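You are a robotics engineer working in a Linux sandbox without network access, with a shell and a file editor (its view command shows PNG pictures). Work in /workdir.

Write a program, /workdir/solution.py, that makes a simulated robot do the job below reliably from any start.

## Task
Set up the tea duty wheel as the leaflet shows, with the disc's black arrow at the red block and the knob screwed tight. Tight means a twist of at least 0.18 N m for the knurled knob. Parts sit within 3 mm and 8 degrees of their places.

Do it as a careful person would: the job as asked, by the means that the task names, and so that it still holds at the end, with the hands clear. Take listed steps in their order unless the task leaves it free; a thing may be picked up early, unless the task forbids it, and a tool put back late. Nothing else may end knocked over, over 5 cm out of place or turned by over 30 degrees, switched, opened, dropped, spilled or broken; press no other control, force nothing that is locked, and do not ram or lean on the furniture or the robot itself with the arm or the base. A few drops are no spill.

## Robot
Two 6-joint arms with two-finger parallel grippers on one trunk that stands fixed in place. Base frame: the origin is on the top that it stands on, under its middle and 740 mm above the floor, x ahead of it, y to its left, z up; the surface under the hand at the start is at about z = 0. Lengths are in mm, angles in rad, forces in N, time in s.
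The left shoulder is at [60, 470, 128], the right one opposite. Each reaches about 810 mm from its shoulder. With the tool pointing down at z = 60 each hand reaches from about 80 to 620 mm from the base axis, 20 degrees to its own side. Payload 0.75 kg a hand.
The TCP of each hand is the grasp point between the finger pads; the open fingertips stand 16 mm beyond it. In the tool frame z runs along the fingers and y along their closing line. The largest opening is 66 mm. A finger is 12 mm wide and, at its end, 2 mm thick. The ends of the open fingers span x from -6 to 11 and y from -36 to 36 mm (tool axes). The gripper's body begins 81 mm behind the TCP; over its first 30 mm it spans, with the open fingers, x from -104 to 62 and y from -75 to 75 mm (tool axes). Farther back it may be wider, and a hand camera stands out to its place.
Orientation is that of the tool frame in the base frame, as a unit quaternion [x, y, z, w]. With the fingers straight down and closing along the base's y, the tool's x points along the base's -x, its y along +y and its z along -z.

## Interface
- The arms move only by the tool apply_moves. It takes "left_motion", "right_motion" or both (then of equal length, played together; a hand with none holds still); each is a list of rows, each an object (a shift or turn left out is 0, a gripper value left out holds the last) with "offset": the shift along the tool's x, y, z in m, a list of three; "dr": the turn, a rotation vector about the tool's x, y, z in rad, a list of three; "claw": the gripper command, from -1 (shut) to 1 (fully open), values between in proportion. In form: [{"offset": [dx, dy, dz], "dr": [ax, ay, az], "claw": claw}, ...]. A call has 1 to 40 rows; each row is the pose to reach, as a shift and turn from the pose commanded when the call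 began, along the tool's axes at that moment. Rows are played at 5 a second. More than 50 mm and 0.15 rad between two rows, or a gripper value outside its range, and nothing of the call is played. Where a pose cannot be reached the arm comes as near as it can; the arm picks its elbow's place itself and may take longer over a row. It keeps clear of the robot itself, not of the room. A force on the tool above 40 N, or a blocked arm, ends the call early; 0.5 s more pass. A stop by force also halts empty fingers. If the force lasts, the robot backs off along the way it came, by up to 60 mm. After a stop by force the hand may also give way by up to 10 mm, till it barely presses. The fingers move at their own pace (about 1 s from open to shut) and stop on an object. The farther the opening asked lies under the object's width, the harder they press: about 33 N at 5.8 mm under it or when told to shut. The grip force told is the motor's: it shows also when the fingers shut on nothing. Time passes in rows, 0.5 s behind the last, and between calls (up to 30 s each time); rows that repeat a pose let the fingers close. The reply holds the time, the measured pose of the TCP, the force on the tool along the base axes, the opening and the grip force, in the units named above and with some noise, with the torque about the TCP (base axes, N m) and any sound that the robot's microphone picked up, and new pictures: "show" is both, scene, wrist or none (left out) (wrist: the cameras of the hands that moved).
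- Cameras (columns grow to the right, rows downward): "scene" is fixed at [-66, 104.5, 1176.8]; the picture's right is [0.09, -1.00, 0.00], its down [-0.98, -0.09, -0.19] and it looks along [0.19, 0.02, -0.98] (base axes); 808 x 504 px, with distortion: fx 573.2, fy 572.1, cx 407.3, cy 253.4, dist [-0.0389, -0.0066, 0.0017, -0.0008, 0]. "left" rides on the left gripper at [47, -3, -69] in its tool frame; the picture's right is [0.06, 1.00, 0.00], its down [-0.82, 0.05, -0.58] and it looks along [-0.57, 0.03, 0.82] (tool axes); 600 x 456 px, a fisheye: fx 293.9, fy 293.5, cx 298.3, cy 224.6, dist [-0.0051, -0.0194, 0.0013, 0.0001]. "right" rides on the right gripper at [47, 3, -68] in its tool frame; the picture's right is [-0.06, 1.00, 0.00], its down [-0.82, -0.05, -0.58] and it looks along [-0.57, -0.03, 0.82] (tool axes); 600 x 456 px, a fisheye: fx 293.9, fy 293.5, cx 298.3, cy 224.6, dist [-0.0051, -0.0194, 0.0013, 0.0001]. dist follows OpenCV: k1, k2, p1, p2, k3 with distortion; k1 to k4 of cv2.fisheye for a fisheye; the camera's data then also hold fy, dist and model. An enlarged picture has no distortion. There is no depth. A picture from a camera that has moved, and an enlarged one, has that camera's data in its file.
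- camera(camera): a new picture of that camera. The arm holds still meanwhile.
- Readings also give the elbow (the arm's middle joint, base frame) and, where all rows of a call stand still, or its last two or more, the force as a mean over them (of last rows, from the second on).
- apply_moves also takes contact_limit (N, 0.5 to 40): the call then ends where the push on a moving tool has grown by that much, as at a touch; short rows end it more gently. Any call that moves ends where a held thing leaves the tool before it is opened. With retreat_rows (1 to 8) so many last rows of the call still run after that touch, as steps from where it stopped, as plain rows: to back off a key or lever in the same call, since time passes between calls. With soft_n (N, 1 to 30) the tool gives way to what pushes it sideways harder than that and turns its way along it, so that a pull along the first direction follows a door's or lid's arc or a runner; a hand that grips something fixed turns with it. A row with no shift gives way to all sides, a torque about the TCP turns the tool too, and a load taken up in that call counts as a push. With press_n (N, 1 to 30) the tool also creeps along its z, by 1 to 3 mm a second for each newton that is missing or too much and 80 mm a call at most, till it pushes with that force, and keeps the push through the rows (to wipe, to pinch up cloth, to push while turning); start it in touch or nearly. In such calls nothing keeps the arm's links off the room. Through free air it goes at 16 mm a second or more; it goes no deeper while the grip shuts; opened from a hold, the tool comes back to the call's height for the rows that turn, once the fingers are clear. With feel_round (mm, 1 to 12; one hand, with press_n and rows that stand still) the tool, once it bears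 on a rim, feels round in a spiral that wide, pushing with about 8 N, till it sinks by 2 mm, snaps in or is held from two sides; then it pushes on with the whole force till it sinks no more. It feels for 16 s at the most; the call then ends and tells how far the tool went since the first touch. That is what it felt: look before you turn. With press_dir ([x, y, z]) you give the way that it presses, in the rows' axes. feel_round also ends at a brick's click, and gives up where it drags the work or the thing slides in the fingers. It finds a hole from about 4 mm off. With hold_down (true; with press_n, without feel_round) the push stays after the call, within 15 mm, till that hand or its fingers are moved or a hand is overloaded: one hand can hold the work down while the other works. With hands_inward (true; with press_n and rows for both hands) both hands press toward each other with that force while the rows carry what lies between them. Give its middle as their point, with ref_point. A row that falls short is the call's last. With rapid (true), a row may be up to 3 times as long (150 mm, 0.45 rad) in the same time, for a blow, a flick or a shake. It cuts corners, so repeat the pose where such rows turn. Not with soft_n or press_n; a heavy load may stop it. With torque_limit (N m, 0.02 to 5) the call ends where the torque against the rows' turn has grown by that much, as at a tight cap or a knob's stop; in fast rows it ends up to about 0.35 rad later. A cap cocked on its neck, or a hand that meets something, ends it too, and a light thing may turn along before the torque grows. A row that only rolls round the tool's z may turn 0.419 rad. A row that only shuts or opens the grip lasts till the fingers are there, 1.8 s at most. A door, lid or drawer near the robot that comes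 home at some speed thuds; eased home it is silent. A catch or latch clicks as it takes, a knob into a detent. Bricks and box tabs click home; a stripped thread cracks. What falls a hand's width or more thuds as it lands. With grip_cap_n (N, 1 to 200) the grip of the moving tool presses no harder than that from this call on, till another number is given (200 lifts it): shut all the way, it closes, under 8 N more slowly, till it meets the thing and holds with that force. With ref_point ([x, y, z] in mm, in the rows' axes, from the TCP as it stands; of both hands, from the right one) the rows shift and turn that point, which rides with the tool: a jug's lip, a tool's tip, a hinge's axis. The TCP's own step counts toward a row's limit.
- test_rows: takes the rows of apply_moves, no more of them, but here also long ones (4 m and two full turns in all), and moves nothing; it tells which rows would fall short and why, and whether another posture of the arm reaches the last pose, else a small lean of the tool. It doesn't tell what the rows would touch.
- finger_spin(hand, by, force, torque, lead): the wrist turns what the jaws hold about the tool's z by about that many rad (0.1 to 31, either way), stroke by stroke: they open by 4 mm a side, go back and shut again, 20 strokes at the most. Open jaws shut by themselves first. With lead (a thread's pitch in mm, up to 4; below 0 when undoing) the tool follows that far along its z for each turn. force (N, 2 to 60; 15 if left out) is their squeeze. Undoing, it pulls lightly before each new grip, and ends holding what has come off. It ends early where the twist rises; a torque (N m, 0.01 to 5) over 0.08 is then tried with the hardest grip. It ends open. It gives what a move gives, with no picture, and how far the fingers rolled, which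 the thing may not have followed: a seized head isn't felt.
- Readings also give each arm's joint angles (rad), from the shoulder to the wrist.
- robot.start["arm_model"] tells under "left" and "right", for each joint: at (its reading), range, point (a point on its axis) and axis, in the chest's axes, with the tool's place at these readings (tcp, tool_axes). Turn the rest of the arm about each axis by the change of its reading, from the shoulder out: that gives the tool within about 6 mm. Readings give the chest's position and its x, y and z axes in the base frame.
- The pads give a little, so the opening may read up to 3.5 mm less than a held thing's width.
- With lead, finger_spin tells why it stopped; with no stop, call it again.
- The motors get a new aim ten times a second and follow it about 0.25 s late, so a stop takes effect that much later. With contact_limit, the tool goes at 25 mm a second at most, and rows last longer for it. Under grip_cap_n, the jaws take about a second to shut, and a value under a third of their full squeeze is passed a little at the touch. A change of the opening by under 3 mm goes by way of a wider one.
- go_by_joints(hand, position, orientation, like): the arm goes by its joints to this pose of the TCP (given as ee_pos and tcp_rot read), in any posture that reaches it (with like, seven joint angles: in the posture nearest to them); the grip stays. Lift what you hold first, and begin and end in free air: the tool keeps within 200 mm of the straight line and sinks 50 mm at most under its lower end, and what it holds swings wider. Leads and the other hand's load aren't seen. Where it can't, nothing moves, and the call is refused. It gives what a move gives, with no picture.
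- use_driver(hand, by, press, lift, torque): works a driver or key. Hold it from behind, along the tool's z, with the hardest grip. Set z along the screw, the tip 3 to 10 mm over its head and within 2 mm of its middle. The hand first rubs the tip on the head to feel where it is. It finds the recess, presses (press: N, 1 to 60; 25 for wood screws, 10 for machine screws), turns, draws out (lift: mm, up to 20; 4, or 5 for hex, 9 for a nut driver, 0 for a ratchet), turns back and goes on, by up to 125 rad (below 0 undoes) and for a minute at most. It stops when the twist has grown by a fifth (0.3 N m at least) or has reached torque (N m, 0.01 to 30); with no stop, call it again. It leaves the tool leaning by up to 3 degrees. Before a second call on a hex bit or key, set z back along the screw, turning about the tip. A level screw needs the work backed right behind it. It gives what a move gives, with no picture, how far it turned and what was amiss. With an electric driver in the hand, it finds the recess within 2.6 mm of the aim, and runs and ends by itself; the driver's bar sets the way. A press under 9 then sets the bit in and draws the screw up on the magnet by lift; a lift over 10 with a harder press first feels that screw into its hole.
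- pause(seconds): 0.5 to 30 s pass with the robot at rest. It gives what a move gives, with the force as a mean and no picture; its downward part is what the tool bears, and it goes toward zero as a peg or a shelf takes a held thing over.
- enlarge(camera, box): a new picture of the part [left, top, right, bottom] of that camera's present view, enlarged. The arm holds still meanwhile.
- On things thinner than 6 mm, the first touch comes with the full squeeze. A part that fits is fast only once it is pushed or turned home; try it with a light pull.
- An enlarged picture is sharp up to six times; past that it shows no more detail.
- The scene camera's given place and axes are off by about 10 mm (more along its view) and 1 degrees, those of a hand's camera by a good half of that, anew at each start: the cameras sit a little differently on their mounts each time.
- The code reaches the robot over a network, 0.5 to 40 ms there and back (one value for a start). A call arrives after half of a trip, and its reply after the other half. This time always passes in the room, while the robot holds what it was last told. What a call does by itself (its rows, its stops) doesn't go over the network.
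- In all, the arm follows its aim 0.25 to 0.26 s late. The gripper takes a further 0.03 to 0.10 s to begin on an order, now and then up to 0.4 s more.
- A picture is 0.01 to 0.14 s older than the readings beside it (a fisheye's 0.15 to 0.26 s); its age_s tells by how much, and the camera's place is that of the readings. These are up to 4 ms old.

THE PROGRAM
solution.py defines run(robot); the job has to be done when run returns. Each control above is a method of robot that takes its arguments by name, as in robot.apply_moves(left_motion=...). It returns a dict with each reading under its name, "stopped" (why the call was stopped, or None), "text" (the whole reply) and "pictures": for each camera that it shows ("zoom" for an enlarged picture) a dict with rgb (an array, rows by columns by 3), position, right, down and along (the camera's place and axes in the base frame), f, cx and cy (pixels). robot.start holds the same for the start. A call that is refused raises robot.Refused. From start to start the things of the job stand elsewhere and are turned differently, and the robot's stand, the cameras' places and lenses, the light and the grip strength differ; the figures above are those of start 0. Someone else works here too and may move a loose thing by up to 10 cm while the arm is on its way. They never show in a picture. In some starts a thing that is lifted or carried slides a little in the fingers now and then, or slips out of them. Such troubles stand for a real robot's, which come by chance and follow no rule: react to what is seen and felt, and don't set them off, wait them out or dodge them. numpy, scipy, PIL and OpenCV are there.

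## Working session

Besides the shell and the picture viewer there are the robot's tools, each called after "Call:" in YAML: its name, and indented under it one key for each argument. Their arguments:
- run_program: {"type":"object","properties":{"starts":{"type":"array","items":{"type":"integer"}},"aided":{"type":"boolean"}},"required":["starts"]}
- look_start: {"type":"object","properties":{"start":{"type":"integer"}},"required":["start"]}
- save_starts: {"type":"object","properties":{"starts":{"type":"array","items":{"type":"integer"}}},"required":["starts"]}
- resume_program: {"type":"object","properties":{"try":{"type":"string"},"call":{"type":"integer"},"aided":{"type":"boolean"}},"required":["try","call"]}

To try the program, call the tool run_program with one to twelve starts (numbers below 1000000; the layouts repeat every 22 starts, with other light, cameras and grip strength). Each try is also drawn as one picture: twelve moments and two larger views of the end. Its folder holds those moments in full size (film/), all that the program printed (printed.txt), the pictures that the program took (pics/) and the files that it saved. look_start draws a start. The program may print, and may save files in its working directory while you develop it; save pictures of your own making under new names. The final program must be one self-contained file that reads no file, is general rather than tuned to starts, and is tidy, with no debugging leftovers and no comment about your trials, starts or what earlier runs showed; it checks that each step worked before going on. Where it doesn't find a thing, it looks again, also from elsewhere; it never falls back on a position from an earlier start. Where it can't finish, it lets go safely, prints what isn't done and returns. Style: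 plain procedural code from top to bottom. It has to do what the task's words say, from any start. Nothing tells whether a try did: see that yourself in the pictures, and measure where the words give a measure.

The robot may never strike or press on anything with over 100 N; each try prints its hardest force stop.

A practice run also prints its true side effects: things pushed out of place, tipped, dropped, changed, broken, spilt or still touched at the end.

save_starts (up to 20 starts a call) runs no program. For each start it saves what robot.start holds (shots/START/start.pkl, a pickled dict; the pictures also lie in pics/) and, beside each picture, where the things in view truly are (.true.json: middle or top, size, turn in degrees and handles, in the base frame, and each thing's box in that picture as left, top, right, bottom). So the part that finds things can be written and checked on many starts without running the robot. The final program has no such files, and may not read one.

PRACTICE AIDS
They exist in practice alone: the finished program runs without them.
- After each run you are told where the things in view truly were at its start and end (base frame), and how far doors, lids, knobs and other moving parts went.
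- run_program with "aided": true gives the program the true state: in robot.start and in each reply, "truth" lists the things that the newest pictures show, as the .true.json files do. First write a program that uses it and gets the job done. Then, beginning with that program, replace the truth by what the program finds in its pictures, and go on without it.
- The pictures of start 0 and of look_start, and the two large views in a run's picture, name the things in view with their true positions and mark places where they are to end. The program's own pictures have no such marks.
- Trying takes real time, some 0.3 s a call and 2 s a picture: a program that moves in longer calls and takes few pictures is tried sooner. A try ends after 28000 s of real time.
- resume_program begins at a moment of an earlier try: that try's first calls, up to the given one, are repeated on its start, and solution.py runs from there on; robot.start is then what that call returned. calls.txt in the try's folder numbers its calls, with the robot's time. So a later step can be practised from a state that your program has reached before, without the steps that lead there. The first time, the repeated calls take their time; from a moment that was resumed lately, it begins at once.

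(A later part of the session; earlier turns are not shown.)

```bash
cd /workdir; cat src/a_head.py src/b_motion.py
```

```text
"""Set up the tea duty wheel: six name blocks, spacer, disc, washer and knob.

Each arm first calibrates itself and its hand camera on the wheel base. Parts are found in the hand
cameras' pictures by fitting their outlines, and are measured again in the fingers before they go in.
Poses are 4 x 4 matrices in the base frame; lengths are in mm.
"""
from itertools import product
from types import SimpleNamespace

import cv2
import numpy as np
from numpy.linalg import inv, norm
from scipy.ndimage import gaussian_filter1d
from scipy.optimize import least_squares
from scipy.spatial.transform import Rotation

DEG = np.pi / 180
X, Y, Z = np.eye(3)

# The leaflet: pockets counter-clockwise from the one nearest the robot, and the order of the steps.
POCKET_ORDER = ["red", "yellow", "green", "blue", "purple", "orange"]
BLOCK_STEPS = ["green", "yellow", "red", "orange", "purple", "blue"]
POST_STEPS = ["spacer", "disc", "washer", "knob"]
RINGS = ["spacer", "washer", "knob"]

# The base has its origin in the middle of its top face, a part in the middle of its body.
BOARD_TOP = 10.0
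BASE_TOP = 26.0
BASE_RADIUS = 105.0
BASE_CHAMFER = 2.1
POST_HEIGHT = 49.0
POCKET_CORNERS = np.array([[63.4, -17.6, 0], [94.3, -26.5, 0], [94.3, 26.5, 0], [63.4, 17.6, 0]])
POCKET_MIDDLE = 78.85
POCKET_DEPTH = 8.0
BLOCK_HEIGHT = 25.0
BLOCK_CORNERS = np.array([[x, y, z] for z in (12.5, -11.2) for x, y in [(-26, -15), (26, -15), (17.3, 15), (-17.3, 15)]])
BLOCK_FACES = np.array([[0, 1, 2, 3], [7, 6, 5, 4], [1, 0, 4, 5], [2, 1, 5, 6], [3, 2, 6, 7], [0, 3, 7, 4]])
BLOCK_NORMALS = np.array([Z, -Z, -Y, [0.96, 0.28, 0], Y, [-0.96, 0.28, 0]])
ROUND_PARTS = {"spacer": (16.0, 10.0), "disc": (18.0, 18.0), "washer": (12.0, 9.0), "knob": (12.3, 17.0)}
HOLE_RADIUS = 4.5
KNOB_BOSS = (7.0, 5.0)
DISC_RADIUS = 58.0
DISC_FACE = -3.0
ARROW_CORNERS = np.array([[37.7, -15, DISC_FACE], [56.7, 0, DISC_FACE], [37.7, 15, DISC_FACE]])
THREAD_PITCH = 1.25
LEAFLET_SIDE = 170.0
LEAFLET_TOP = 280.0

# Hue and its tolerance in degrees, and the least saturation; the board's colour is log R/G and log B/G.
COLOURS = {"red": (1, 11, 0.18), "orange": (25, 13, 0.33), "yellow": (56, 16, 0.29), "green": (125, 25, 0.18),
           "blue": (217, 25, 0.17), "purple": (272, 22, 0.22), "washer": (337, 21, 0.12)}
WOOD_SATURATION = 0.52
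BOARD_CHROMA = np.array([-0.27, 0.0])

WIDEST_OPENING = 66.0
FINGER_TIP = np.array([3.0, 0, 16.2])
APPROACH = 45.0
WRIST_SWING = 2.6
TIGHT_TWIST = 0.18
WRIST_FRICTION = 0.05
FIRM_PUSH = 22.0
SLACK = np.array([1, 4, 4, 1, 2, 1]) / 1000
JOINTS = [0, 1, 3, 4, 5, 6]


class Setback(Exception):
    """A step went wrong and has to be taken up again."""


# ---------------------------------------------------------------- geometry

def pose(rotation=np.eye(3), position=(0, 0, 0)):
    """A pose, or a stack of poses, from rotation matrices and positions."""
    result = np.zeros(np.broadcast_shapes(np.shape(rotation)[:-2], np.shape(position)[:-1]) + (4, 4))
    result[..., :3, :3] = rotation
    result[..., :3, 3] = position
    result[..., 3, 3] = 1
    return result


def shift(vector):
    return pose(position=vector)


def turn(vector):
    return pose(Rotation.from_rotvec(vector).as_matrix())


def align(start, end):
    """The shortest turn that takes one direction to another."""
    axis = np.cross(start, end)
    return turn(unit(axis) * np.arctan2(norm(axis), start @ end))


def nudge(step):
    """The pose given by a rotation vector followed by a position."""
    return shift(step[..., 3:]) @ turn(step[..., :3])


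def difference(start, end):
    """Rotation vector and position of one pose in the frame of another."""
    change = inv(start) @ end
    return np.r_[Rotation.from_matrix(change[:3, :3]).as_rotvec(), change[:3, 3]]


def transform(frame, points):
    return np.asarray(points) @ np.swapaxes(frame[..., :3, :3], -1, -2) + frame[..., None, :3, 3]


def unit(vectors):
    return vectors / (norm(vectors, axis=-1, keepdims=True) + 1e-9)


def wrap(angle, period=2 * np.pi):
    return (angle + period / 2) % period - period / 2


def heading(frame):
    return np.arctan2(frame[1, 0], frame[0, 0])


def tilt(frame):
    return np.arccos(np.clip(frame[..., 2, 2], -1, 1))


def circle(radius, height, count=16):
    angles = np.arange(count) * 2 * np.pi / count
    return np.c_[radius * np.cos(angles), radius * np.sin(angles), np.full(count, height)]


def hand_down(position, yaw, pitch=0.0, roll=0.0):
    """A tool pose with the fingers down; at zero yaw they close along the base's y."""
    return shift(position) @ turn(Z * yaw) @ turn(Y * (np.pi + pitch)) @ turn(X * roll)


# ---------------------------------------------------------------- kinematics

def forward(arm, joints, with_jacobian=False):
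    frame, points, axes = np.eye(4), [], []
    for point, axis, angle in zip(arm.joint_points, arm.joint_axes, joints - arm.joints_at):
        points.append(transform(frame, [point])[0])
        axes.append(frame[:3, :3] @ axis)
        rotation = cv2.Rodrigues(axis * angle)[0]
        frame = frame @ pose(rotation, point - rotation @ point)
    tool = frame @ arm.tool_at
    if with_jacobian:
        return tool, np.hstack([axes, np.cross(axes, tool[:3, 3] - np.array(points))]).T
    return tool


def inverse(arm, tool):
    """The elbow-up joint angles for a tool pose."""
    wrist = tool[:3, 3] - 200 * tool[:3, 2] - arm.joint_points[0]
    azimuth, yaw = np.arctan2(wrist[1], wrist[0]), np.arctan2(-tool[0, 1], tool[1, 1])
    sense = arm.joint_axes[0, 2]
    joints = np.array([azimuth * sense, 0.3, 1.4, 0, 1.5, (azimuth - yaw) * sense])
    for _ in range(30):
        reached, jacobian = forward(arm, joints, True)
        error = (difference(reached, tool).reshape(2, 3) @ reached[:3, :3].T).ravel()
        step = np.linalg.lstsq(jacobian, error, rcond=None)[0]
        joints += step * min(1, 0.4 / (abs(step).max() + 1e-9))
        if abs(step).max() < 1e-6:
            break
    return wrap(joints)


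def tool_pose(arm):
    """Where the tool truly is: the reading, corrected by the calibrated joint offsets."""
    return forward(arm, arm.joints + arm.offsets)


def joints_for(arm, tool):
    """The joint readings at which the tool truly has this pose."""
    return wrap(inverse(arm, tool) - arm.offsets)


def read_pose(reply, side):
    return pose(Rotation.from_quat(reply[side + "_tcp_rot"]).as_matrix(), reply[side + "_ee_pos"])


def camera_pose(picture):
    axes = np.array([picture["right"], picture["down"], picture["along"]], float).T
    return pose(Rotation.from_matrix(axes).as_matrix(), picture["position"])


def make_arm(robot, side, world):
    start = robot.start
    model, chest = start["arm_model"][side], np.array(start["chest position"])
    tool_axes = Rotation.from_matrix(np.array(model["tool_axes"]).T).as_matrix()
    given_mount = inv(read_pose(start, side)) @ camera_pose(start["pictures"][side])
    arm = SimpleNamespace(
        robot=robot, world=world, side=side, sign=1 if side == "left" else -1,
        joint_points=np.array(model["point"])[JOINTS] + chest, joint_axes=unit(np.array(model["axis"])[JOINTS]),
        joints_at=np.array(model["at"])[JOINTS], limits=np.array(model["range"])[JOINTS],
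        tool_at=pose(tool_axes, model["tcp"] + chest), lens=start["pictures"][side],
        given_mount=given_mount, mount=given_mount, offsets=np.zeros(6), calibrated=False,
        wrist_sense=np.sign(np.array(model["axis"][-1]) @ tool_axes[:, 2]), cast=np.zeros(3, np.float32),
        holding=None, shut=False)
    take_readings(arm, start)
    lose_aim(arm)
    return arm


# ---------------------------------------------------------------- moving an arm

def lead(arm, joints, directions):
    """How far the soft joints must be aimed beyond these readings, against weight and friction."""
    tool = forward(arm, joints)
    reach = norm((tool[:3, 3] - 200 * tool[:3, 2] - arm.joint_points[0])[:2]) / 1000 - 0.4
    friction = np.array([2, 12 + 30 * reach, 7, 2.5, 3, 3])
    return (0.85 * friction * directions - np.eye(6)[1] * (9 + 56 * reach)) / 1000


def rows_for(arm, aims):
    start, spin, rows = forward(arm, arm.aim), np.zeros(3), []
    for aim in aims:
        step = difference(start, forward(arm, aim))
        spin = min(step[:3], step[:3] - 2 * np.pi * unit(step[:3]), key=lambda option: norm(option - spin))
        rows.append({"dr": spin.tolist(), "offset": (step[3:] / 1000).tolist()})
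    return rows


def aims_for(arm, path):
    """The aims that lead the arm through these joint readings, and the ways its joints last turn."""
    aims, previous, directions = [], arm.joints, arm.directions
    for joints in path:
        turning = abs(joints - previous) > SLACK
        directions, previous = np.where(turning, np.sign(joints - previous), directions), np.where(turning, joints, previous)
        aims.append(joints + arm.extra_lead + lead(arm, joints, directions))
    return aims, directions


def take_readings(arm, reply):
    arm.joints = inverse(arm, read_pose(reply, arm.side))
    arm.opening = reply[arm.side + "_gripper_width"]
    arm.twist = -read_pose(reply, arm.side)[:3, 2] @ reply[arm.side + "_wrist_torque"]


def lose_aim(arm):
    """After a call that ended in its own way, take the aim to be where the arm rests."""
    arm.directions, arm.extra_lead = np.zeros(6), np.zeros(6)
    arm.aim = arm.joints + lead(arm, arm.joints, arm.directions)


def follow(arm, path, touching=False):
    """Move through these joint readings; returns whether they were all in reach.

    A touching move ends at a firm push; a free one corrects later aims.
    """
    aims, arm.directions = aims_for(arm, path)
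    steps = [arm.aim]
    for aim in aims:
        change = difference(forward(arm, steps[-1]), forward(arm, aim))
        count = int(max(abs(aim - steps[-1]).max() / 0.125, norm(change[:3]) / 0.13, norm(change[3:]) / 35)) + 1
        steps += list(np.linspace(steps[-1], aim, count + 1)[1:])
    steps = steps[1:] + [steps[-1]] * 3
    limit = {"contact_limit": FIRM_PUSH} if touching else {}
    for first in range(0, len(steps), 24):
        chunk = steps[first:first + 24]
        reply = arm.robot.apply_moves(**{arm.side + "_motion": rows_for(arm, chunk)}, **limit)
        take_readings(arm, reply)
        arm.aim = chunk[-1]
        if touching and reply["stopped"] and "left the tool" not in reply["stopped"]:
            arm.aim = arm.joints
            break
        if reply["stopped"] or "out of reach" in reply["text"]:
            lose_aim(arm)
            if reply["stopped"]:
                raise Setback(f"the {arm.side} arm stopped: {reply['stopped']}")
            return False
    if not touching:
        arm.extra_lead = arm.extra_lead + (path[-1] - arm.joints) / 2
    return True


def line_path(arm, start, end, stride=8):
    change = difference(start, end)
    count = int(max(norm(change[3:]) / stride, norm(change[:3]) / 0.1)) + 1
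    return [joints_for(arm, start @ nudge(change * (step + 1) / count)) for step in range(count)]


def glide(arm, goal, touching=False):
    if not follow(arm, line_path(arm, tool_pose(arm), goal, 3 if touching else 8), touching):
        raise Setback(f"the {arm.side} arm does not reach far enough")


def rise(arm, height):
    glide(arm, shift(Z * height) @ tool_pose(arm))


def wrist_angle(arm):
    return arm.joints[5] * arm.wrist_sense


def roll(arm, angle, step, **limit):
    """Turn the hand clockwise about its axis; returns whether the twist has reached the limit."""
    count = int(abs(angle) / step) + 1
    rows = [{"dr": [0, 0, float(angle * min(row, count) / count)]} for row in range(1, count + 3)]
    reply = arm.robot.apply_moves(**{arm.side + "_motion": rows}, **limit)
    take_readings(arm, reply)
    arm.aim = arm.aim + np.eye(6)[5] * angle * arm.wrist_sense
    if reply["stopped"] or "out of reach" in reply["text"]:
        arm.aim = arm.joints
        if "torque" not in (reply["stopped"] or ""):
            raise Setback(f"the {arm.side} wrist stopped: {reply['stopped'] or 'out of reach'}")
    return bool(reply["stopped"])


def in_range(arm, tool, least_elbow=0.45):
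    joints = joints_for(arm, tool)
    return (joints[2] > least_elbow and (joints > arm.limits[:, 0] + 0.07).all() and (joints < arm.limits[:, 1] - 0.07).all()
            and abs(joints[3]) < 1.5 and norm(difference(forward(arm, joints + arm.offsets), tool)) < 0.01)


def hand_points(opening):
    """Points on the fingers and on the underside of the gripper's body, in the tool frame."""
    fingers = [[x, side * (opening / 2 + y), z] for side in (-1, 1) for front, back, thickness, z in
               [(9, -2, 2, 16.2), (11, -6, 8, 5), (13, -12, 16, -10), (18, -20, 32, -40)]
               for x in (front, back) for y in (0, thickness)]
    body = [[x, y, -76] for x in (-104, -50, 0, 62) for y in (-60, 0, 60)] + [[0, -75, -76], [0, 75, -76], [55, 0, -58]]
    return np.array(fingers + body, float)


def lifted_clear(arm, tool):
    """The pose, raised if need be until hand and load pass over everything on the table."""
    points, radius = hand_points(arm.opening), 35
    if arm.holding:
        points = np.vstack([points, transform(arm.holding.pose, body_points(arm.holding.name))])
        radius = DISC_RADIUS if arm.holding.name == "disc" else radius
    gap = norm((transform(tool, [FINGER_TIP])[0] - arm.world.base[:3, 3])[:2]) - radius
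    floor = np.interp(gap, [17, 42], [100, 66])
    return shift(Z * max(0, floor - transform(tool, points)[:, 2].min())) @ tool


def sweep_path(arm, start, end):
    """From one pose to another by the joints, over the things on the table."""
    first, last = joints_for(arm, start) + arm.offsets, joints_for(arm, end) + arm.offsets
    count = int(max(norm(end[:3, 3] - start[:3, 3]) / 25, abs(last - first).max() / 0.12)) + 1
    poses = []
    for share in np.linspace(0, 1, count + 1):
        tool = forward(arm, first + (last - first) * share)
        tool[2, 3] = start[2, 3] + (end[2, 3] - start[2, 3]) * share
        poses.append(lifted_clear(arm, tool))
    if not all(in_range(arm, tool, 0.33) for tool in poses[1:]):
        return None
    return line_path(arm, start, poses[0]) + [joints_for(arm, tool) for tool in poses[1:]] + line_path(arm, poses[-1], end)


def home_pose(arm):
    return hand_down([290, 240 * arm.sign, 190], -45 * DEG * arm.sign)


def permitted(arm, path):
    """Whether the robot itself would play this path to its end."""
    aims = aims_for(arm, path)[0]
    tested = [aims[round(k)] for k in np.linspace(0, len(aims) - 1, min(len(aims), 40))]
    return "every row is in reach" in arm.robot.test_rows(**{arm.side + "_motion": rows_for(arm, tested)})["text"]


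def route(arm, goal, beyond=None):
    """A path to the goal, from which the straight way on to a pose beyond is open too; else None."""
    ends = [goal] if beyond is None else [goal, beyond]
    if not all(in_range(arm, end) for end in ends):
        return None
    for stops in ([tool_pose(arm), goal], [tool_pose(arm), home_pose(arm), goal]):
        legs = [sweep_path(arm, start, end) for start, end in zip(stops, stops[1:])]
        if None not in legs and permitted(arm, sum(legs, []) + line_path(arm, goal, ends[-1])):
            return sum(legs, [])
    return None


def travel(arm, goals):
    """Go to the first of these poses that can be reached."""
    for goal in goals:
        path = route(arm, goal)
        if path and follow(arm, path):
            return
    raise Setback(f"the {arm.side} arm finds no way to where it should go")


def park(arm):
    travel(arm, [hand_down([290, y * arm.sign, 290], -20 * DEG * arm.sign) for y in (400, 350)])


def other_arm(arm):
    return next(other for other in arm.world.arms if other is not arm)


def bring_into_play(arm):
    """Only one arm at a time works over the board."""
    if arm.world.active is not arm:
        park(arm.world.active)
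    arm.world.active = arm


def set_opening(arm, opening):
    claw = float(np.clip(2 * opening / WIDEST_OPENING - 1, -1, 1))
    reply = arm.robot.apply_moves(**{arm.side + "_motion": [{"claw": claw}] * 3})
    take_readings(arm, reply)
    arm.shut = opening == 0
    if reply["stopped"]:
        lose_aim(arm)
```

```bash
cd /workdir; cat src/g_main.py
```

```text
# ---------------------------------------------------------------- turning the parts on the post

def on_post(arm, name, height, wrist):
    """The tool pose that grips the knob or the disc's hub at this height over its seat, with the wrist at this angle."""
    lowest = DISC_FACE + 3 if name == "disc" else 4 - ROUND_PARTS[name][1] / 2
    level = BASE_TOP + seat(name)[2, 3] + lowest + height + FINGER_TIP[2]
    tool = hand_down([*arm.world.base[:2, 3], level], -90 * DEG * arm.sign)
    return tool @ turn(Z * (wrist - joints_for(arm, tool)[5] * arm.wrist_sense))


def come_down(arm, name, tool):
    """Lower the open fingers round a part on the post."""
    set_opening(arm, 2 * ROUND_PARTS[name][0] + 14)
    travel(arm, [lifted_clear(arm, tool)])
    glide(arm, lifted_clear(arm, tool))
    glide(arm, backed_off(tool, 5))


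def grip_on_post(arm, name, tool):
    glide(arm, tool, touching=True)
    set_opening(arm, 0)
    if abs(arm.opening - 2 * ROUND_PARTS[name][0]) > 4:
        raise Setback(f"the fingers did not get hold of the {name}")


def let_go(arm, tool):
    """Take the arm's weight off the post and open the fingers."""
    glide(arm, tool @ turn(Z * difference(tool, tool_pose(arm))[2]), touching=True)
    set_opening(arm, arm.opening + 12)


def turn_on_post(arm, name, height, angle):
    """Turn the disc or the knob clockwise by an angle."""
    tool = on_post(arm, name, height, -angle / 2)
    come_down(arm, name, tool)
    grip_on_post(arm, name, tool)
    roll(arm, angle, 0.1)
    let_go(arm, tool)
    rise(arm, APPROACH)


def tighten(arm):
    """Turn on in small steps while the wrist has room; returns whether the twist has clearly passed what is asked."""
    excess = 0
    while excess < 0.14 and wrist_angle(arm) < WRIST_SWING:
        roll(arm, 0.1, 0.04)
        excess += max(arm.twist - WRIST_FRICTION - TIGHT_TWIST, 0)
    return excess >= 0.14


def screw_down(arm, height):
    """Turn the knob stroke by stroke; a light push keeps the base from turning along. Returns whether it is tight."""
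    tight = False
    come_down(arm, "knob", on_post(arm, "knob", height, -WRIST_SWING))
    for _ in range(14):
        tool = on_post(arm, "knob", height, -WRIST_SWING)
        roll(arm, -WRIST_SWING - wrist_angle(arm), 0.4)
        grip_on_post(arm, "knob", tool)
        glide(arm, shift(-Z * 4) @ tool_pose(arm), touching=True)
        tight = roll(arm, 2 * WRIST_SWING - 1.2, 0.12, torque_limit=0.1) and tighten(arm)
        height = max(0, height - THREAD_PITCH * (wrist_angle(arm) + WRIST_SWING) / (2 * np.pi))
        let_go(arm, tool)
        if tight:
            break
    rise(arm, APPROACH)
    return tight


def fasten(world, height):
    """Work toward a tight knob with the arrow at the red block; returns True once both are seen to hold."""
    arm = world.active
    error = inspect(arm, "disc")
    if error is None:
        raise Setback("the arrow cannot be made out")
    if world.tight:
        if height < 2.5 and abs(error[2]) < 5.5 * DEG:
            return True
        world.tight, world.drag = False, np.clip(world.drag + error[2], -0.5, 0.5)
        turn_on_post(arm, "knob", height, -3.5)
    elif abs(error[2] + world.drag) > 3 * DEG:
        turn_on_post(arm, "disc", 0, wrap(error[2] + world.drag))
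    else:
        world.tight = screw_down(arm, max(height, 0))
    return False


# ---------------------------------------------------------------- the job

def recover(arm):
    """After a setback, end up with an empty, open hand in free air."""
    world, held = arm.world, arm.holding
    if held and arm.opening > held.opening - 5:
        try:
            rise(arm, max(0, 110 - tool_pose(arm)[2, 3]))
            set_down(arm, Z, free_spots(world, world.arms if held.name in world.taker else [arm], held.name))
        except Setback as trouble:
            print(f"{held.name}: {trouble}")
    if arm.holding:
        world.places[held.name], arm.holding = [], None
    if arm.shut:
        set_opening(arm, arm.opening + 12)
    try:
        glide(arm, backed_off(tool_pose(arm), np.clip(125 - tool_pose(arm)[2, 3], 5, 70)))
    except Setback as trouble:
        print(trouble)


def advance(world, name):
    """Do the next thing that a part needs; returns True once it is seen to sit as it should."""
    error = inspect(world.active, name) if near_seat(world, name) else None
    highest = 12 if name == "knob" else 2.2
    if (error is None or norm(error[3:5]) > 2.5 or not -3 < error[5] < highest
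            or norm(error[:2] if name == "disc" else error[:3]) > 6 * DEG):
        fetch(world, name)
    elif name == "knob":
        return fasten(world, error[5])
    elif name == "disc" and abs(error[2]) > 3 * DEG:
        turn_on_post(world.active, name, 0, error[2])
    else:
        return True
    return False


def prepare(world, _):
    park(world.arms[1])
    calibrate(world)
    survey(world)
    return True


def persist(world, step, name, tries):
    """Repeat a step until it reports that it is done."""
    for _ in range(tries):
        try:
            if step(world, name):
                return True
        except (Setback, world.active.robot.Refused) as trouble:
            print(f"{name}: {trouble}")
            recover(world.active)
    return False


def run(robot):
    world = SimpleNamespace(base=shift([210, 0, BASE_TOP]), placed=[], places={}, taker={}, tight=False, drag=0.0,
                            random=np.random.default_rng(0))
    world.arms = [make_arm(robot, side, world) for side in ("right", "left")]
    world.active = world.arms[0]
    if persist(world, prepare, "first look", 3):
        for name in BLOCK_STEPS + POST_STEPS:
            if not persist(world, advance, name, 14):
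                break
            world.placed.append(name)
            world.places[name] = []
    try:
        park(world.active)
    except Setback as trouble:
        print(trouble)
    missing = [name for name in BLOCK_STEPS + POST_STEPS if name not in world.placed]
    print("Not done: " + ", ".join(missing) if missing else "The wheel is set up.")
```

```bash
cd /workdir; cat src/c_view.py
```

```text
# ---------------------------------------------------------------- pictures

def posed(arm, view):
    """The view with the true poses of tool and camera, as the arm's calibration has them."""
    tool = forward(arm, view.joints + arm.offsets)
    return SimpleNamespace(**{**vars(view), "tool": tool, "camera": tool @ arm.mount})


def make_view(arm, picture):
    """A picture as a pinhole view with logarithmic colours; free marks the pixels that show the table."""
    rgb, focal, centre = picture["rgb"], picture["f"], (picture["cx"], picture["cy"])
    valid = np.ones(rgb.shape[:2], np.uint8)
    if picture.get("model") == "fisheye":
        valid = cv2.circle(valid * 0, (round(centre[0]), round(centre[1])), 292, 1, -1)
        lens = np.array([[focal, 0, centre[0]], [0, picture["fy"], centre[1]], [0, 0, 1]])
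        centre = (480, 370)
        pinhole = np.array([[focal, 0, centre[0]], [0, focal, centre[1]], [0, 0, 1]])
        maps = cv2.fisheye.initUndistortRectifyMap(
            lens, np.array(picture["dist"], float), np.eye(3), pinhole, (960, 560), cv2.CV_32FC1)
        rgb = cv2.remap(rgb, *maps, cv2.INTER_CUBIC, borderMode=cv2.BORDER_REPLICATE)
        valid = cv2.remap(valid, *maps, cv2.INTER_NEAREST)
    view = posed(arm, SimpleNamespace(image=np.log(rgb.astype(np.float32) + 8) - arm.cast, focal=focal,
                                       centre=np.array(centre), joints=arm.joints, free=valid))
    fingers = [transform(view.tool, finger_points(arm.opening, side)) for side in (-1, 1)]
    return without(view, fingers, 1.0 if arm.calibrated else 8.0)


def hold_still(arm):
    """Pictures are older than the readings, so the arm must have come to rest."""
    take_readings(arm, arm.robot.pause(seconds=0.5))


def take_view(arm):
    hold_still(arm)
    return make_view(arm, arm.robot.camera(camera=arm.side)["pictures"][arm.side])


def take_closeup(arm, point, radius):
    """An enlarged view of what lies within the radius of a point."""
    hold_still(arm)
    lens = arm.lens
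    seen = transform(inv(tool_pose(arm) @ arm.mount), [point])[0]
    middle = lens["f"] * np.arctan2(norm(seen[:2]), seen[2]) * unit(seen[:2]) + [lens["cx"], lens["cy"]]
    size = np.array(lens["rgb"].shape[1::-1])
    half = np.clip(lens["f"] * radius / norm(seen), 50, 200)
    middle = np.clip(middle, half, size - half)
    box = [int(value) for value in np.r_[middle - half, middle + half]]
    return make_view(arm, arm.robot.enlarge(camera=arm.side, box=box)["pictures"]["zoom"])


def finger_points(opening, side):
    """Corners of the convex hull of one finger, in the tool frame."""
    corners = np.array([[8.8, 0, 16.2], [-1.8, 0, 16.2], [8.8, 1.5, 16.2], [-26, 6, -52], [18, 28, -34], [0, 70, -45]])
    return (corners + Y * opening / 2) * [1, side, 1]


def project(view, points):
    seen = transform(inv(view.camera), points)
    return view.focal * seen[..., :2] / np.maximum(seen[..., 2:], 1.0) + view.centre


def pixels_per_mm(view, point):
    return view.focal / max(transform(inv(view.camera), [point])[0, 2], 30)


def sample(image, pixels):
    grid = np.ascontiguousarray(pixels, np.float32).reshape(len(pixels), -1, 2)
    values = cv2.remap(image, grid, None, cv2.INTER_LINEAR)
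    return values.reshape(pixels.shape[:-1] + image.shape[2:])


def without(view, bodies, margin=1.5):
    """The view with the pixels left out that these convex bodies cover."""
    free = view.free.copy()
    for body in bodies:
        grown = (body[:, None] + margin * np.vstack([np.eye(3), -np.eye(3)])).reshape(-1, 3)
        if transform(inv(view.camera), grown)[:, 2].max() > 10:
            cv2.fillConvexPoly(free, cv2.convexHull(project(view, grown).round().astype(np.int32)), 0)
    return SimpleNamespace(**{**vars(view), "free": free})


def chroma(image):
    return image[..., [0, 2]] - image[..., 1:2]


# ---------------------------------------------------------------- outlines of the things

BRIGHTER = np.full(3, 1 / 3)
REDDER = np.array([1.0, -1, 0])
ANY_CHANGE = np.zeros(3)


def edges_between(start, end, spacing, contrast):
    """Rows of point, direction and contrast along a line.

    The contrast weighs the colour channels on the line's left against those on its right.
    """
    steps = np.linspace(0, 1, int(norm(end - start) / spacing) + 2)[1:-1]
    return np.array([np.r_[start + (end - start) * step, unit(end - start), contrast] for step in steps])


def edges_round(radius, height, count, contrast):
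    outward = circle(1, 0, count)
    return np.hstack([circle(radius, height, count), np.cross(Z, outward), np.tile(contrast, (count, 1))])


def pocket_edges(index):
    corners = transform(turn(Z * index * 60 * DEG), POCKET_CORNERS)
    return np.vstack([edges_between(corners[k - 1], corners[k], 2.5, -BRIGHTER) for k in range(4)])


POCKET_EDGES = [pocket_edges(index) for index in range(6)]


def seat(name):
    """Where a part belongs, in the frame of the base."""
    if name in POCKET_ORDER:
        return (turn(Z * POCKET_ORDER.index(name) * 60 * DEG) @ shift([POCKET_MIDDLE, 0, BLOCK_HEIGHT / 2 - POCKET_DEPTH])
                @ turn(Z * 90 * DEG))
    heights = [ROUND_PARTS[part][1] for part in POST_STEPS[:POST_STEPS.index(name) + 1]]
    return shift(Z * (sum(heights) - heights[-1] / 2))


def behind_parts(points, eye, placed):
    """Which points of the base the placed parts hide from the eye."""
    hidden = np.zeros(len(points), bool)
    for name in placed:
        body = transform(seat(name), body_points(name))
        heights = np.linspace(max(body[:, 2].min(), 0), body[:, 2].max(), 5)
        shares = (heights - points[:, 2:]) / (eye[2] - points[:, 2:])
        x, y, _ = transform(inv(seat(name)), points[:, None] + shares[..., None] * (eye - points)[:, None]).T
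        if name in POCKET_ORDER:
            inside = (abs(y) < 16.5) & (abs(x) < 23.2 - 0.29 * y)
        else:
            inside = np.hypot(x, y) < norm(body[:, :2], axis=1).max() + 1.5
        hidden |= (inside.T & (shares > 0)).any(1)
    return hidden


def base_edges(eye, placed):
    """The rim and the mouths of the empty pockets, as seen from the eye; in a full wheel, the blocks' tops."""
    rim = edges_round(BASE_RADIUS - BASE_CHAMFER, 0, 180, REDDER)
    outward = unit(rim[:, :3])
    chamfer_seen = ((eye - rim[:, :3]) * (outward + Z)).sum(1) > 0
    rim[:, :3] += chamfer_seen[:, None] * (outward - Z) * BASE_CHAMFER
    wall_seen = ((eye - rim[:, :3]) * outward).sum(1) > 0
    pockets = [edges for edges, name in zip(POCKET_EDGES, POCKET_ORDER) if name not in placed]
    if not pockets:
        for name in POCKET_ORDER:
            corners = transform(seat(name), BLOCK_CORNERS[:4])
            pockets += [edges_between(corners[k - 1], corners[k], 5, ANY_CHANGE) for k in range(4)]
    edges = np.vstack([rim[~wall_seen]] + pockets)
    return edges[~behind_parts(edges[:, :3], eye, placed)]


def body_points(name):
    """Corners of a part's convex hull, in its own frame."""
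    if name in POCKET_ORDER:
        return BLOCK_CORNERS
    radius, height = ROUND_PARTS[name]
    if name == "disc":
        return np.vstack([circle(radius, height / 2), circle(DISC_RADIUS, DISC_FACE), circle(DISC_RADIUS, -height / 2)])
    if name == "knob":
        return np.vstack([circle(radius, height / 2), circle(radius, KNOB_BOSS[1] - height / 2), circle(KNOB_BOSS[0], -height / 2)])
    return np.vstack([circle(radius, height / 2), circle(radius, -height / 2)])


def foot_of(name, frame):
    """The height of a part's lowest point."""
    return (frame[..., 2, :3] @ body_points(name).T).min(-1) + frame[..., 2, 3]


def face_edges(name, count):
    """The circles on top of a round part."""
    radius, height = ROUND_PARTS[name]
    edges = [edges_round(radius, height / 2, count, ANY_CHANGE), edges_round(HOLE_RADIUS, height / 2, count // 2, ANY_CHANGE)]
    if name == "disc":
        edges.append(edges_round(DISC_RADIUS, DISC_FACE, 2 * count, ANY_CHANGE))
    return np.vstack(edges)


def face_points(name, count):
    """Points on top of a round part, halfway between its hole and its rim."""
    radius, height = ROUND_PARTS[name]
    return circle((radius + HOLE_RADIUS) / 2, height / 2, count)


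def block_edges(name, eye):
    """The edges of the faces that the eye sees; on the silhouette the block's colour must end."""
    facing = (unit(eye - BLOCK_CORNERS[BLOCK_FACES].mean(1)) * BLOCK_NORMALS).sum(1)
    sides = {(face[k - 1], face[k]) for face in BLOCK_FACES[facing > 0.03] for k in range(4)}
    colour = 1.2 * np.cos((COLOURS[name][0] - np.array([0, 120, 240])) * DEG)
    return np.vstack([edges_between(BLOCK_CORNERS[a], BLOCK_CORNERS[b], 1.5, ANY_CHANGE if (b, a) in sides else colour)
                      for a, b in sorted(sides) if a < b or (b, a) not in sides])


def part_edges(name, eye):
    """The edges of a part that show from the eye, in the part's frame."""
    if name in POCKET_ORDER:
        return block_edges(name, eye)
    edges = face_edges(name, 60)
    if name in ("spacer", "washer"):
        radius, height = ROUND_PARTS[name]
        foot = edges_round(radius, -height / 2, 60, ANY_CHANGE)
        edges = np.vstack([edges, foot[(unit(eye - foot[:, :3]) * foot[:, :3] * [1, 1, 0]).sum(1) > 0.1 * radius]])
    return edges


def seated_edges(name, eye):
    """The edges that still show when the part is in its place."""
    edges = part_edges(name, eye)
    return edges[edges[:, 2] + seat(name)[2, 3] > (2 if name in POCKET_ORDER else -1)]


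# ---------------------------------------------------------------- fitting outlines to pictures

def find_edges(view, frame, edges, reach):
    """Search across each edge, within reach (mm), for the best step in the picture."""
    pixels = project(view, transform(frame, edges[:, :3]))
    along = unit(project(view, transform(frame, edges[:, :3] + 0.1 * edges[:, 3:6])) - pixels)
    outward = np.c_[-along[:, 1], along[:, 0]]
    scale = pixels_per_mm(view, frame[:3, 3])
    spacing = max(0.5, reach * scale / 10)
    reach = max(2.0, reach * scale)
    count = int(reach / spacing) + 5
    across = np.arange(-count, count + 1) * spacing
    line = pixels[:, None] + across[:, None] * outward[:, None]
    patch = line[:, :, None] + np.linspace(-1, 1, 5)[:, None] * max(2, 0.6 * scale) * along[:, None, None]
    slope = -gaussian_filter1d(sample(view.image, patch).mean(2), 1.6, axis=1, order=1)
    signed = edges[:, 6:].any(1)
    strength = np.where(signed[:, None], np.einsum("nsc,nc->ns", slope, edges[:, 6:]), norm(slope, axis=2) / 2)
    free = sample(view.free, line) > 0
    peaks = (strength >= np.roll(strength, 1, 1)) & (strength > np.roll(strength, -1, 1)) & (abs(across) <= reach) & free
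    best = np.argmax(peaks * np.sqrt(np.maximum(strength, 0)) * np.exp(-(across / reach) ** 2), 1).clip(1, 2 * count - 1)
    rows = np.arange(len(edges))
    before, peak, after = (strength[rows, best + k] for k in (-1, 0, 1))
    offset = across[best] + spacing * np.clip((before - after) / np.minimum(2 * (before - 2 * peak + after), -1e-9), -1, 1)
    visible = free[:, count]
    weight = np.clip((peak - 0.004) / 0.015, 0, 1) * peaks[rows, best] * visible
    return SimpleNamespace(view=view, points=edges[:, :3], pixels=pixels + offset[:, None] * outward, outward=outward,
                           weight=weight, visible=visible, scale=scale)


def edge_errors(found, frame):
    """How far the found edges lie from those of the thing at this pose, in mm."""
    return np.concatenate([((project(f.view, transform(frame, f.points)) - f.pixels) * f.outward).sum(1) / f.scale
                           for f in found])


def fit_pose(views, edges_from, frame, reaches, spread=(0.3, 0.3, 0.3, 20, 20, 20)):
    """Fit a thing's pose to the views; spread is the freedom it has about the given pose, in its own axes.

    The result holds the pose, the share of the visible edges that match, and the number of those.
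    """
    prior, stiffness = frame, (0.5 / np.array(spread, float)) ** 2
    for reach in reaches:
        found = [find_edges(view, frame, edges_from((inv(frame) @ view.camera)[:3, 3]), reach) for view in views]
        weight = np.concatenate([f.weight for f in found])
        for softness in (0.5, 0.3, 0.2, 0.2):
            errors = edge_errors(found, frame)
            jacobian = np.array([edge_errors(found, frame @ nudge(1e-4 * step)) - errors for step in np.eye(6)]).T / 1e-4
            trust = weight / (1 + (errors / (softness * reach)) ** 2)
            pull = jacobian.T @ (trust * errors) + stiffness * difference(prior, frame)
            frame = frame @ nudge(-np.linalg.solve(jacobian.T @ (jacobian * trust[:, None]) + np.diag(stiffness), pull))
    limit = np.concatenate([np.full(len(f.weight), max(0.6 * reaches[-1], 0.8 / f.scale)) for f in found])
    matched = (abs(edge_errors(found, frame)) < limit) & (weight > 0.2)
    visible = sum(f.visible.sum() for f in found)
    return SimpleNamespace(pose=frame, share=matched.sum() / max(visible, 1), count=matched.sum(), found=found,
                           matched=matched, score=matched.sum() - visible / 3)


def direction_field(view, scale, tolerance):
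    """Per pixel, the doubled angle of the edges nearby, as a vector that saturates with their contrast."""
    fine = max(1.0, 0.25 * scale)
    smooth = cv2.GaussianBlur(view.image, (0, 0), fine)
    dx, dy = (cv2.Sobel(smooth, cv2.CV_32F, k, 1 - k) * fine / 8 for k in (1, 0))
    field = np.dstack([(dx * dx - dy * dy).sum(2), 2 * (dx * dy).sum(2)])
    field *= (view.free / ((dx * dx + dy * dy).sum(2) + 0.003))[..., None]
    return cv2.GaussianBlur(field, (0, 0), tolerance * scale)


def agreement(view, field, edges, frames):
    """How well the edges follow the picture's at each pose; rows without a direction are points that should be plain."""
    pixels = project(view, transform(frames, edges[:, :3]))
    along = unit(project(view, transform(frames, edges[:, :3] + 0.1 * edges[:, 3:6])) - pixels)
    seen = sample(field, pixels)
    following = seen[..., 0] * (1 - 2 * along[..., 0] ** 2) - seen[..., 1] * 2 * along[..., 0] * along[..., 1]
    plain = ~edges[:, 3:6].any(1)
    following[:, plain] = -norm(seen[:, plain], axis=2)
    return following.mean(1)


def hunt(views, edges, frames, tolerances, likelihood=lambda frames: 1, keep=150):
    """Breed the poses whose edges agree best with the views; returns them, the best first."""
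    random = np.random.default_rng(0)
    size = norm(edges[:, :2], axis=1).max()
    for stage, tolerance in enumerate(tolerances):
        if stage:
            steps = random.normal(size=(40 * keep, 6)) * tolerance * np.repeat([1.5 / size, 1], 3)
            frames = np.concatenate([frames, np.tile(frames, (40, 1, 1)) @ nudge(steps)])
        fields = [direction_field(view, pixels_per_mm(view, frames[:, :3, 3].mean(0)), tolerance) for view in views]
        scores = [sum(agreement(view, field, edges, batch) for view, field in zip(views, fields)) * likelihood(batch)
                  for batch in np.array_split(frames, len(frames) // 5000 + 1)]
        frames = frames[np.argsort(-np.concatenate(scores))[:keep]]
    return frames


def scatter(middle, extent, count, lean=0.0):
    """Poses strewn evenly through a box, turned any way about the vertical and leaning by up to the given angle."""
    random = np.random.default_rng(0)
    direction, angle = random.uniform(0, 2 * np.pi, count), random.uniform(0, lean, count)
    leans = np.c_[np.cos(direction), np.sin(direction), np.zeros(count)] * angle[:, None]
    spins = np.outer(random.uniform(0, 2 * np.pi, count), Z)
    return shift(middle + random.uniform(-1, 1, (count, 3)) * extent) @ turn(leans) @ turn(spins)


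def renumbered(view, base, wanted_heading, placed):
    """Of the base's six equal turns, the one at which the placed blocks show their colours, else the nearest."""
    excess = heading(base) - wanted_heading
    frames = base @ turn(np.outer(wrap(excess, 60 * DEG) - excess + np.arange(6) * 60 * DEG, Z))
    top, votes = np.vstack([BLOCK_CORNERS[:4] * [size, size, 1] for size in (0.6, 0.7, 0.8, 0.9)]), 6.0 * np.eye(6)[0]
    for name in {"green", "yellow", "blue", "purple"} & set(placed):
        pixels = project(view, transform(frames @ seat(name), top))
        votes += (has_colour(*hue_and_saturation(sample(view.image, pixels)), name) & (sample(view.free, pixels) > 0)).sum(1)
    return frames[np.argmax(votes)]


def hunt_base(view, middle, extent, wanted_heading, placed=()):
    """Fit the base, which is somewhere in a box."""
    rim = edges_round(BASE_RADIUS, -BASE_CHAMFER, 60, REDDER)
    frames = hunt([view], rim, scatter(middle, extent, 15000, 5 * DEG), (5, 3, 2))
    frames = (frames[:, None] @ turn(np.outer(np.arange(0, 60, 2) * DEG, Z))).reshape(-1, 4, 4)
    frames = hunt([view], base_edges(Z * 200, placed if len(placed) > 5 else ())[::3], frames, (2, 1.5, 1))
    return fit_pose([view], lambda eye: base_edges(eye, placed), renumbered(view, frames[0], wanted_heading, placed),
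                    (4, 2.5, 1.5, 1), (0.1, 0.1, 0.1, 20, 20, 20))


# ---------------------------------------------------------------- calibration on the base

# Shift from the base's middle (y toward the arm), then yaw (toward the arm's side), pitch and roll in degrees.
CALIBRATION_VIEWS = [(0, 0, 105, -90, 0, 0), (-10, 30, 105, 60, 0, 0), (45, 40, 120, 0, 20, 0), (-30, 60, 125, -60, -20, 0),
                     (0, 40, 125, -60, 0, 20), (20, 15, 115, -60, 0, -20), (0, 20, 95, -150, 0, 0), (0, 30, 90, -40, 0, 0),
                     (0, 90, 170, 110, 10, 0), (10, 130, 190, -170, 5, 0)]


def solve_calibration(arms, sightings):
    """Set the joint offsets, camera mounts and base pose that explain the views; returns each view's error."""
    first = sightings[0][1].pose
    first = shift([*first[:2, 3], BASE_TOP]) @ turn(Z * heading(first))
    spread = np.r_[np.tile(np.r_[np.full(6, 2 * DEG), np.full(3, 0.4 * DEG), 4, 4, 7], 2), 1, 100, 100]
    marks = [fit.found[0].points[fit.matched][::8] for _, fit in sightings]
    targets = [project(fit.found[0].view, transform(fit.pose, points)) for (_, fit), points in zip(sightings, marks)]

    def errors(values):
        for arm, own in zip(arms, values[:24].reshape(2, 12)):
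            arm.offsets, arm.mount = own[:6], arm.given_mount @ nudge(own[6:])
        base = arms[0].world.base = first @ nudge(np.r_[0, 0, values[24:], 0])
        result = []
        for (arm, fit), points, target in zip(sightings, marks, targets):
            view = posed(arm, fit.found[0].view)
            result.append((project(view, transform(base, points)) - target).ravel() / fit.found[0].scale)
        return result

    solution = least_squares(lambda values: np.concatenate(errors(values) + [values / spread]), np.zeros(27),
                             x_scale=spread, loss="soft_l1")
    return np.array([np.sqrt(np.mean(error ** 2)) for error in errors(solution.x)])


def find_base(arm, wanted_heading, placed=()):
    """Look for the base from above, from several places if need be."""
    for x, y in [(250, 90), (330, 140), (190, 140)]:
        travel(arm, [hand_down([x, y * arm.sign, z], 0, 5 * DEG) for z in (220, 180)])
        fit = hunt_base(take_view(arm), np.array([240, 0, BASE_TOP]), [160, 160, 25], wanted_heading, placed)
        if fit.share > 0.6 and fit.count > 120:
            return fit
    raise Setback("the wheel base is not to be seen")


def balance_colours(arm, views):
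    """Take the camera's colour cast from the board just beyond the base."""
    ring = circle(BASE_RADIUS + 25, BOARD_TOP - BASE_TOP, 90)
    ring = ring[ring[:, 0] > 20] + arm.world.base[:3, 3]
    pixels = [project(view, ring) for view in views]
    colours = [chroma(sample(view.image, spots))[sample(view.free, spots) > 0] for view, spots in zip(views, pixels)]
    arm.cast += np.insert(np.median(np.vstack(colours), 0) - BOARD_CHROMA, 1, 0).clip(-0.12, 0.12)


def calibrate(world):
    """The readings are some degrees off the true joints; views of the empty base tell by how much."""
    sightings = []
    for arm in world.arms:
        bring_into_play(arm)
        first = find_base(arm, heading(world.base) if sightings else np.pi)
        world.base = first.pose
        sightings.append((arm, first))
        for x, y, z, yaw, pitch, roll in CALIBRATION_VIEWS:
            goals = [hand_down([*(first.pose[:2, 3] + [x, (y + nearer) * arm.sign]), BASE_TOP + z + 10],
                               yaw * arm.sign * DEG, pitch * DEG, roll * arm.sign * DEG) for nearer in (0, 25, 50, 75, 100)]
            path = next(filter(None, (route(arm, goal) for goal in goals if in_range(arm, goal, 0.6))), None)
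            if path and follow(arm, path):
                fit = hunt_base(take_view(arm), first.pose[:3, 3], [45, 45, 25], heading(first.pose))
                sightings += [(arm, fit)] * bool(fit.share > 0.6 and fit.count > 120)
    while all(sum(seer is arm for seer, _ in sightings) >= 7 for arm in world.arms):
        errors = solve_calibration(world.arms, sightings)
        if errors.max() < 1.2:
            for arm in world.arms:
                arm.calibrated = True
                balance_colours(arm, [posed(arm, fit.found[0].view) for seer, fit in sightings if seer is arm])
            return
        del sightings[np.argmax(errors)]
    for arm in world.arms:
        arm.offsets, arm.mount = np.zeros(6), arm.given_mount
    raise Setback("the views of the base do not agree")
```

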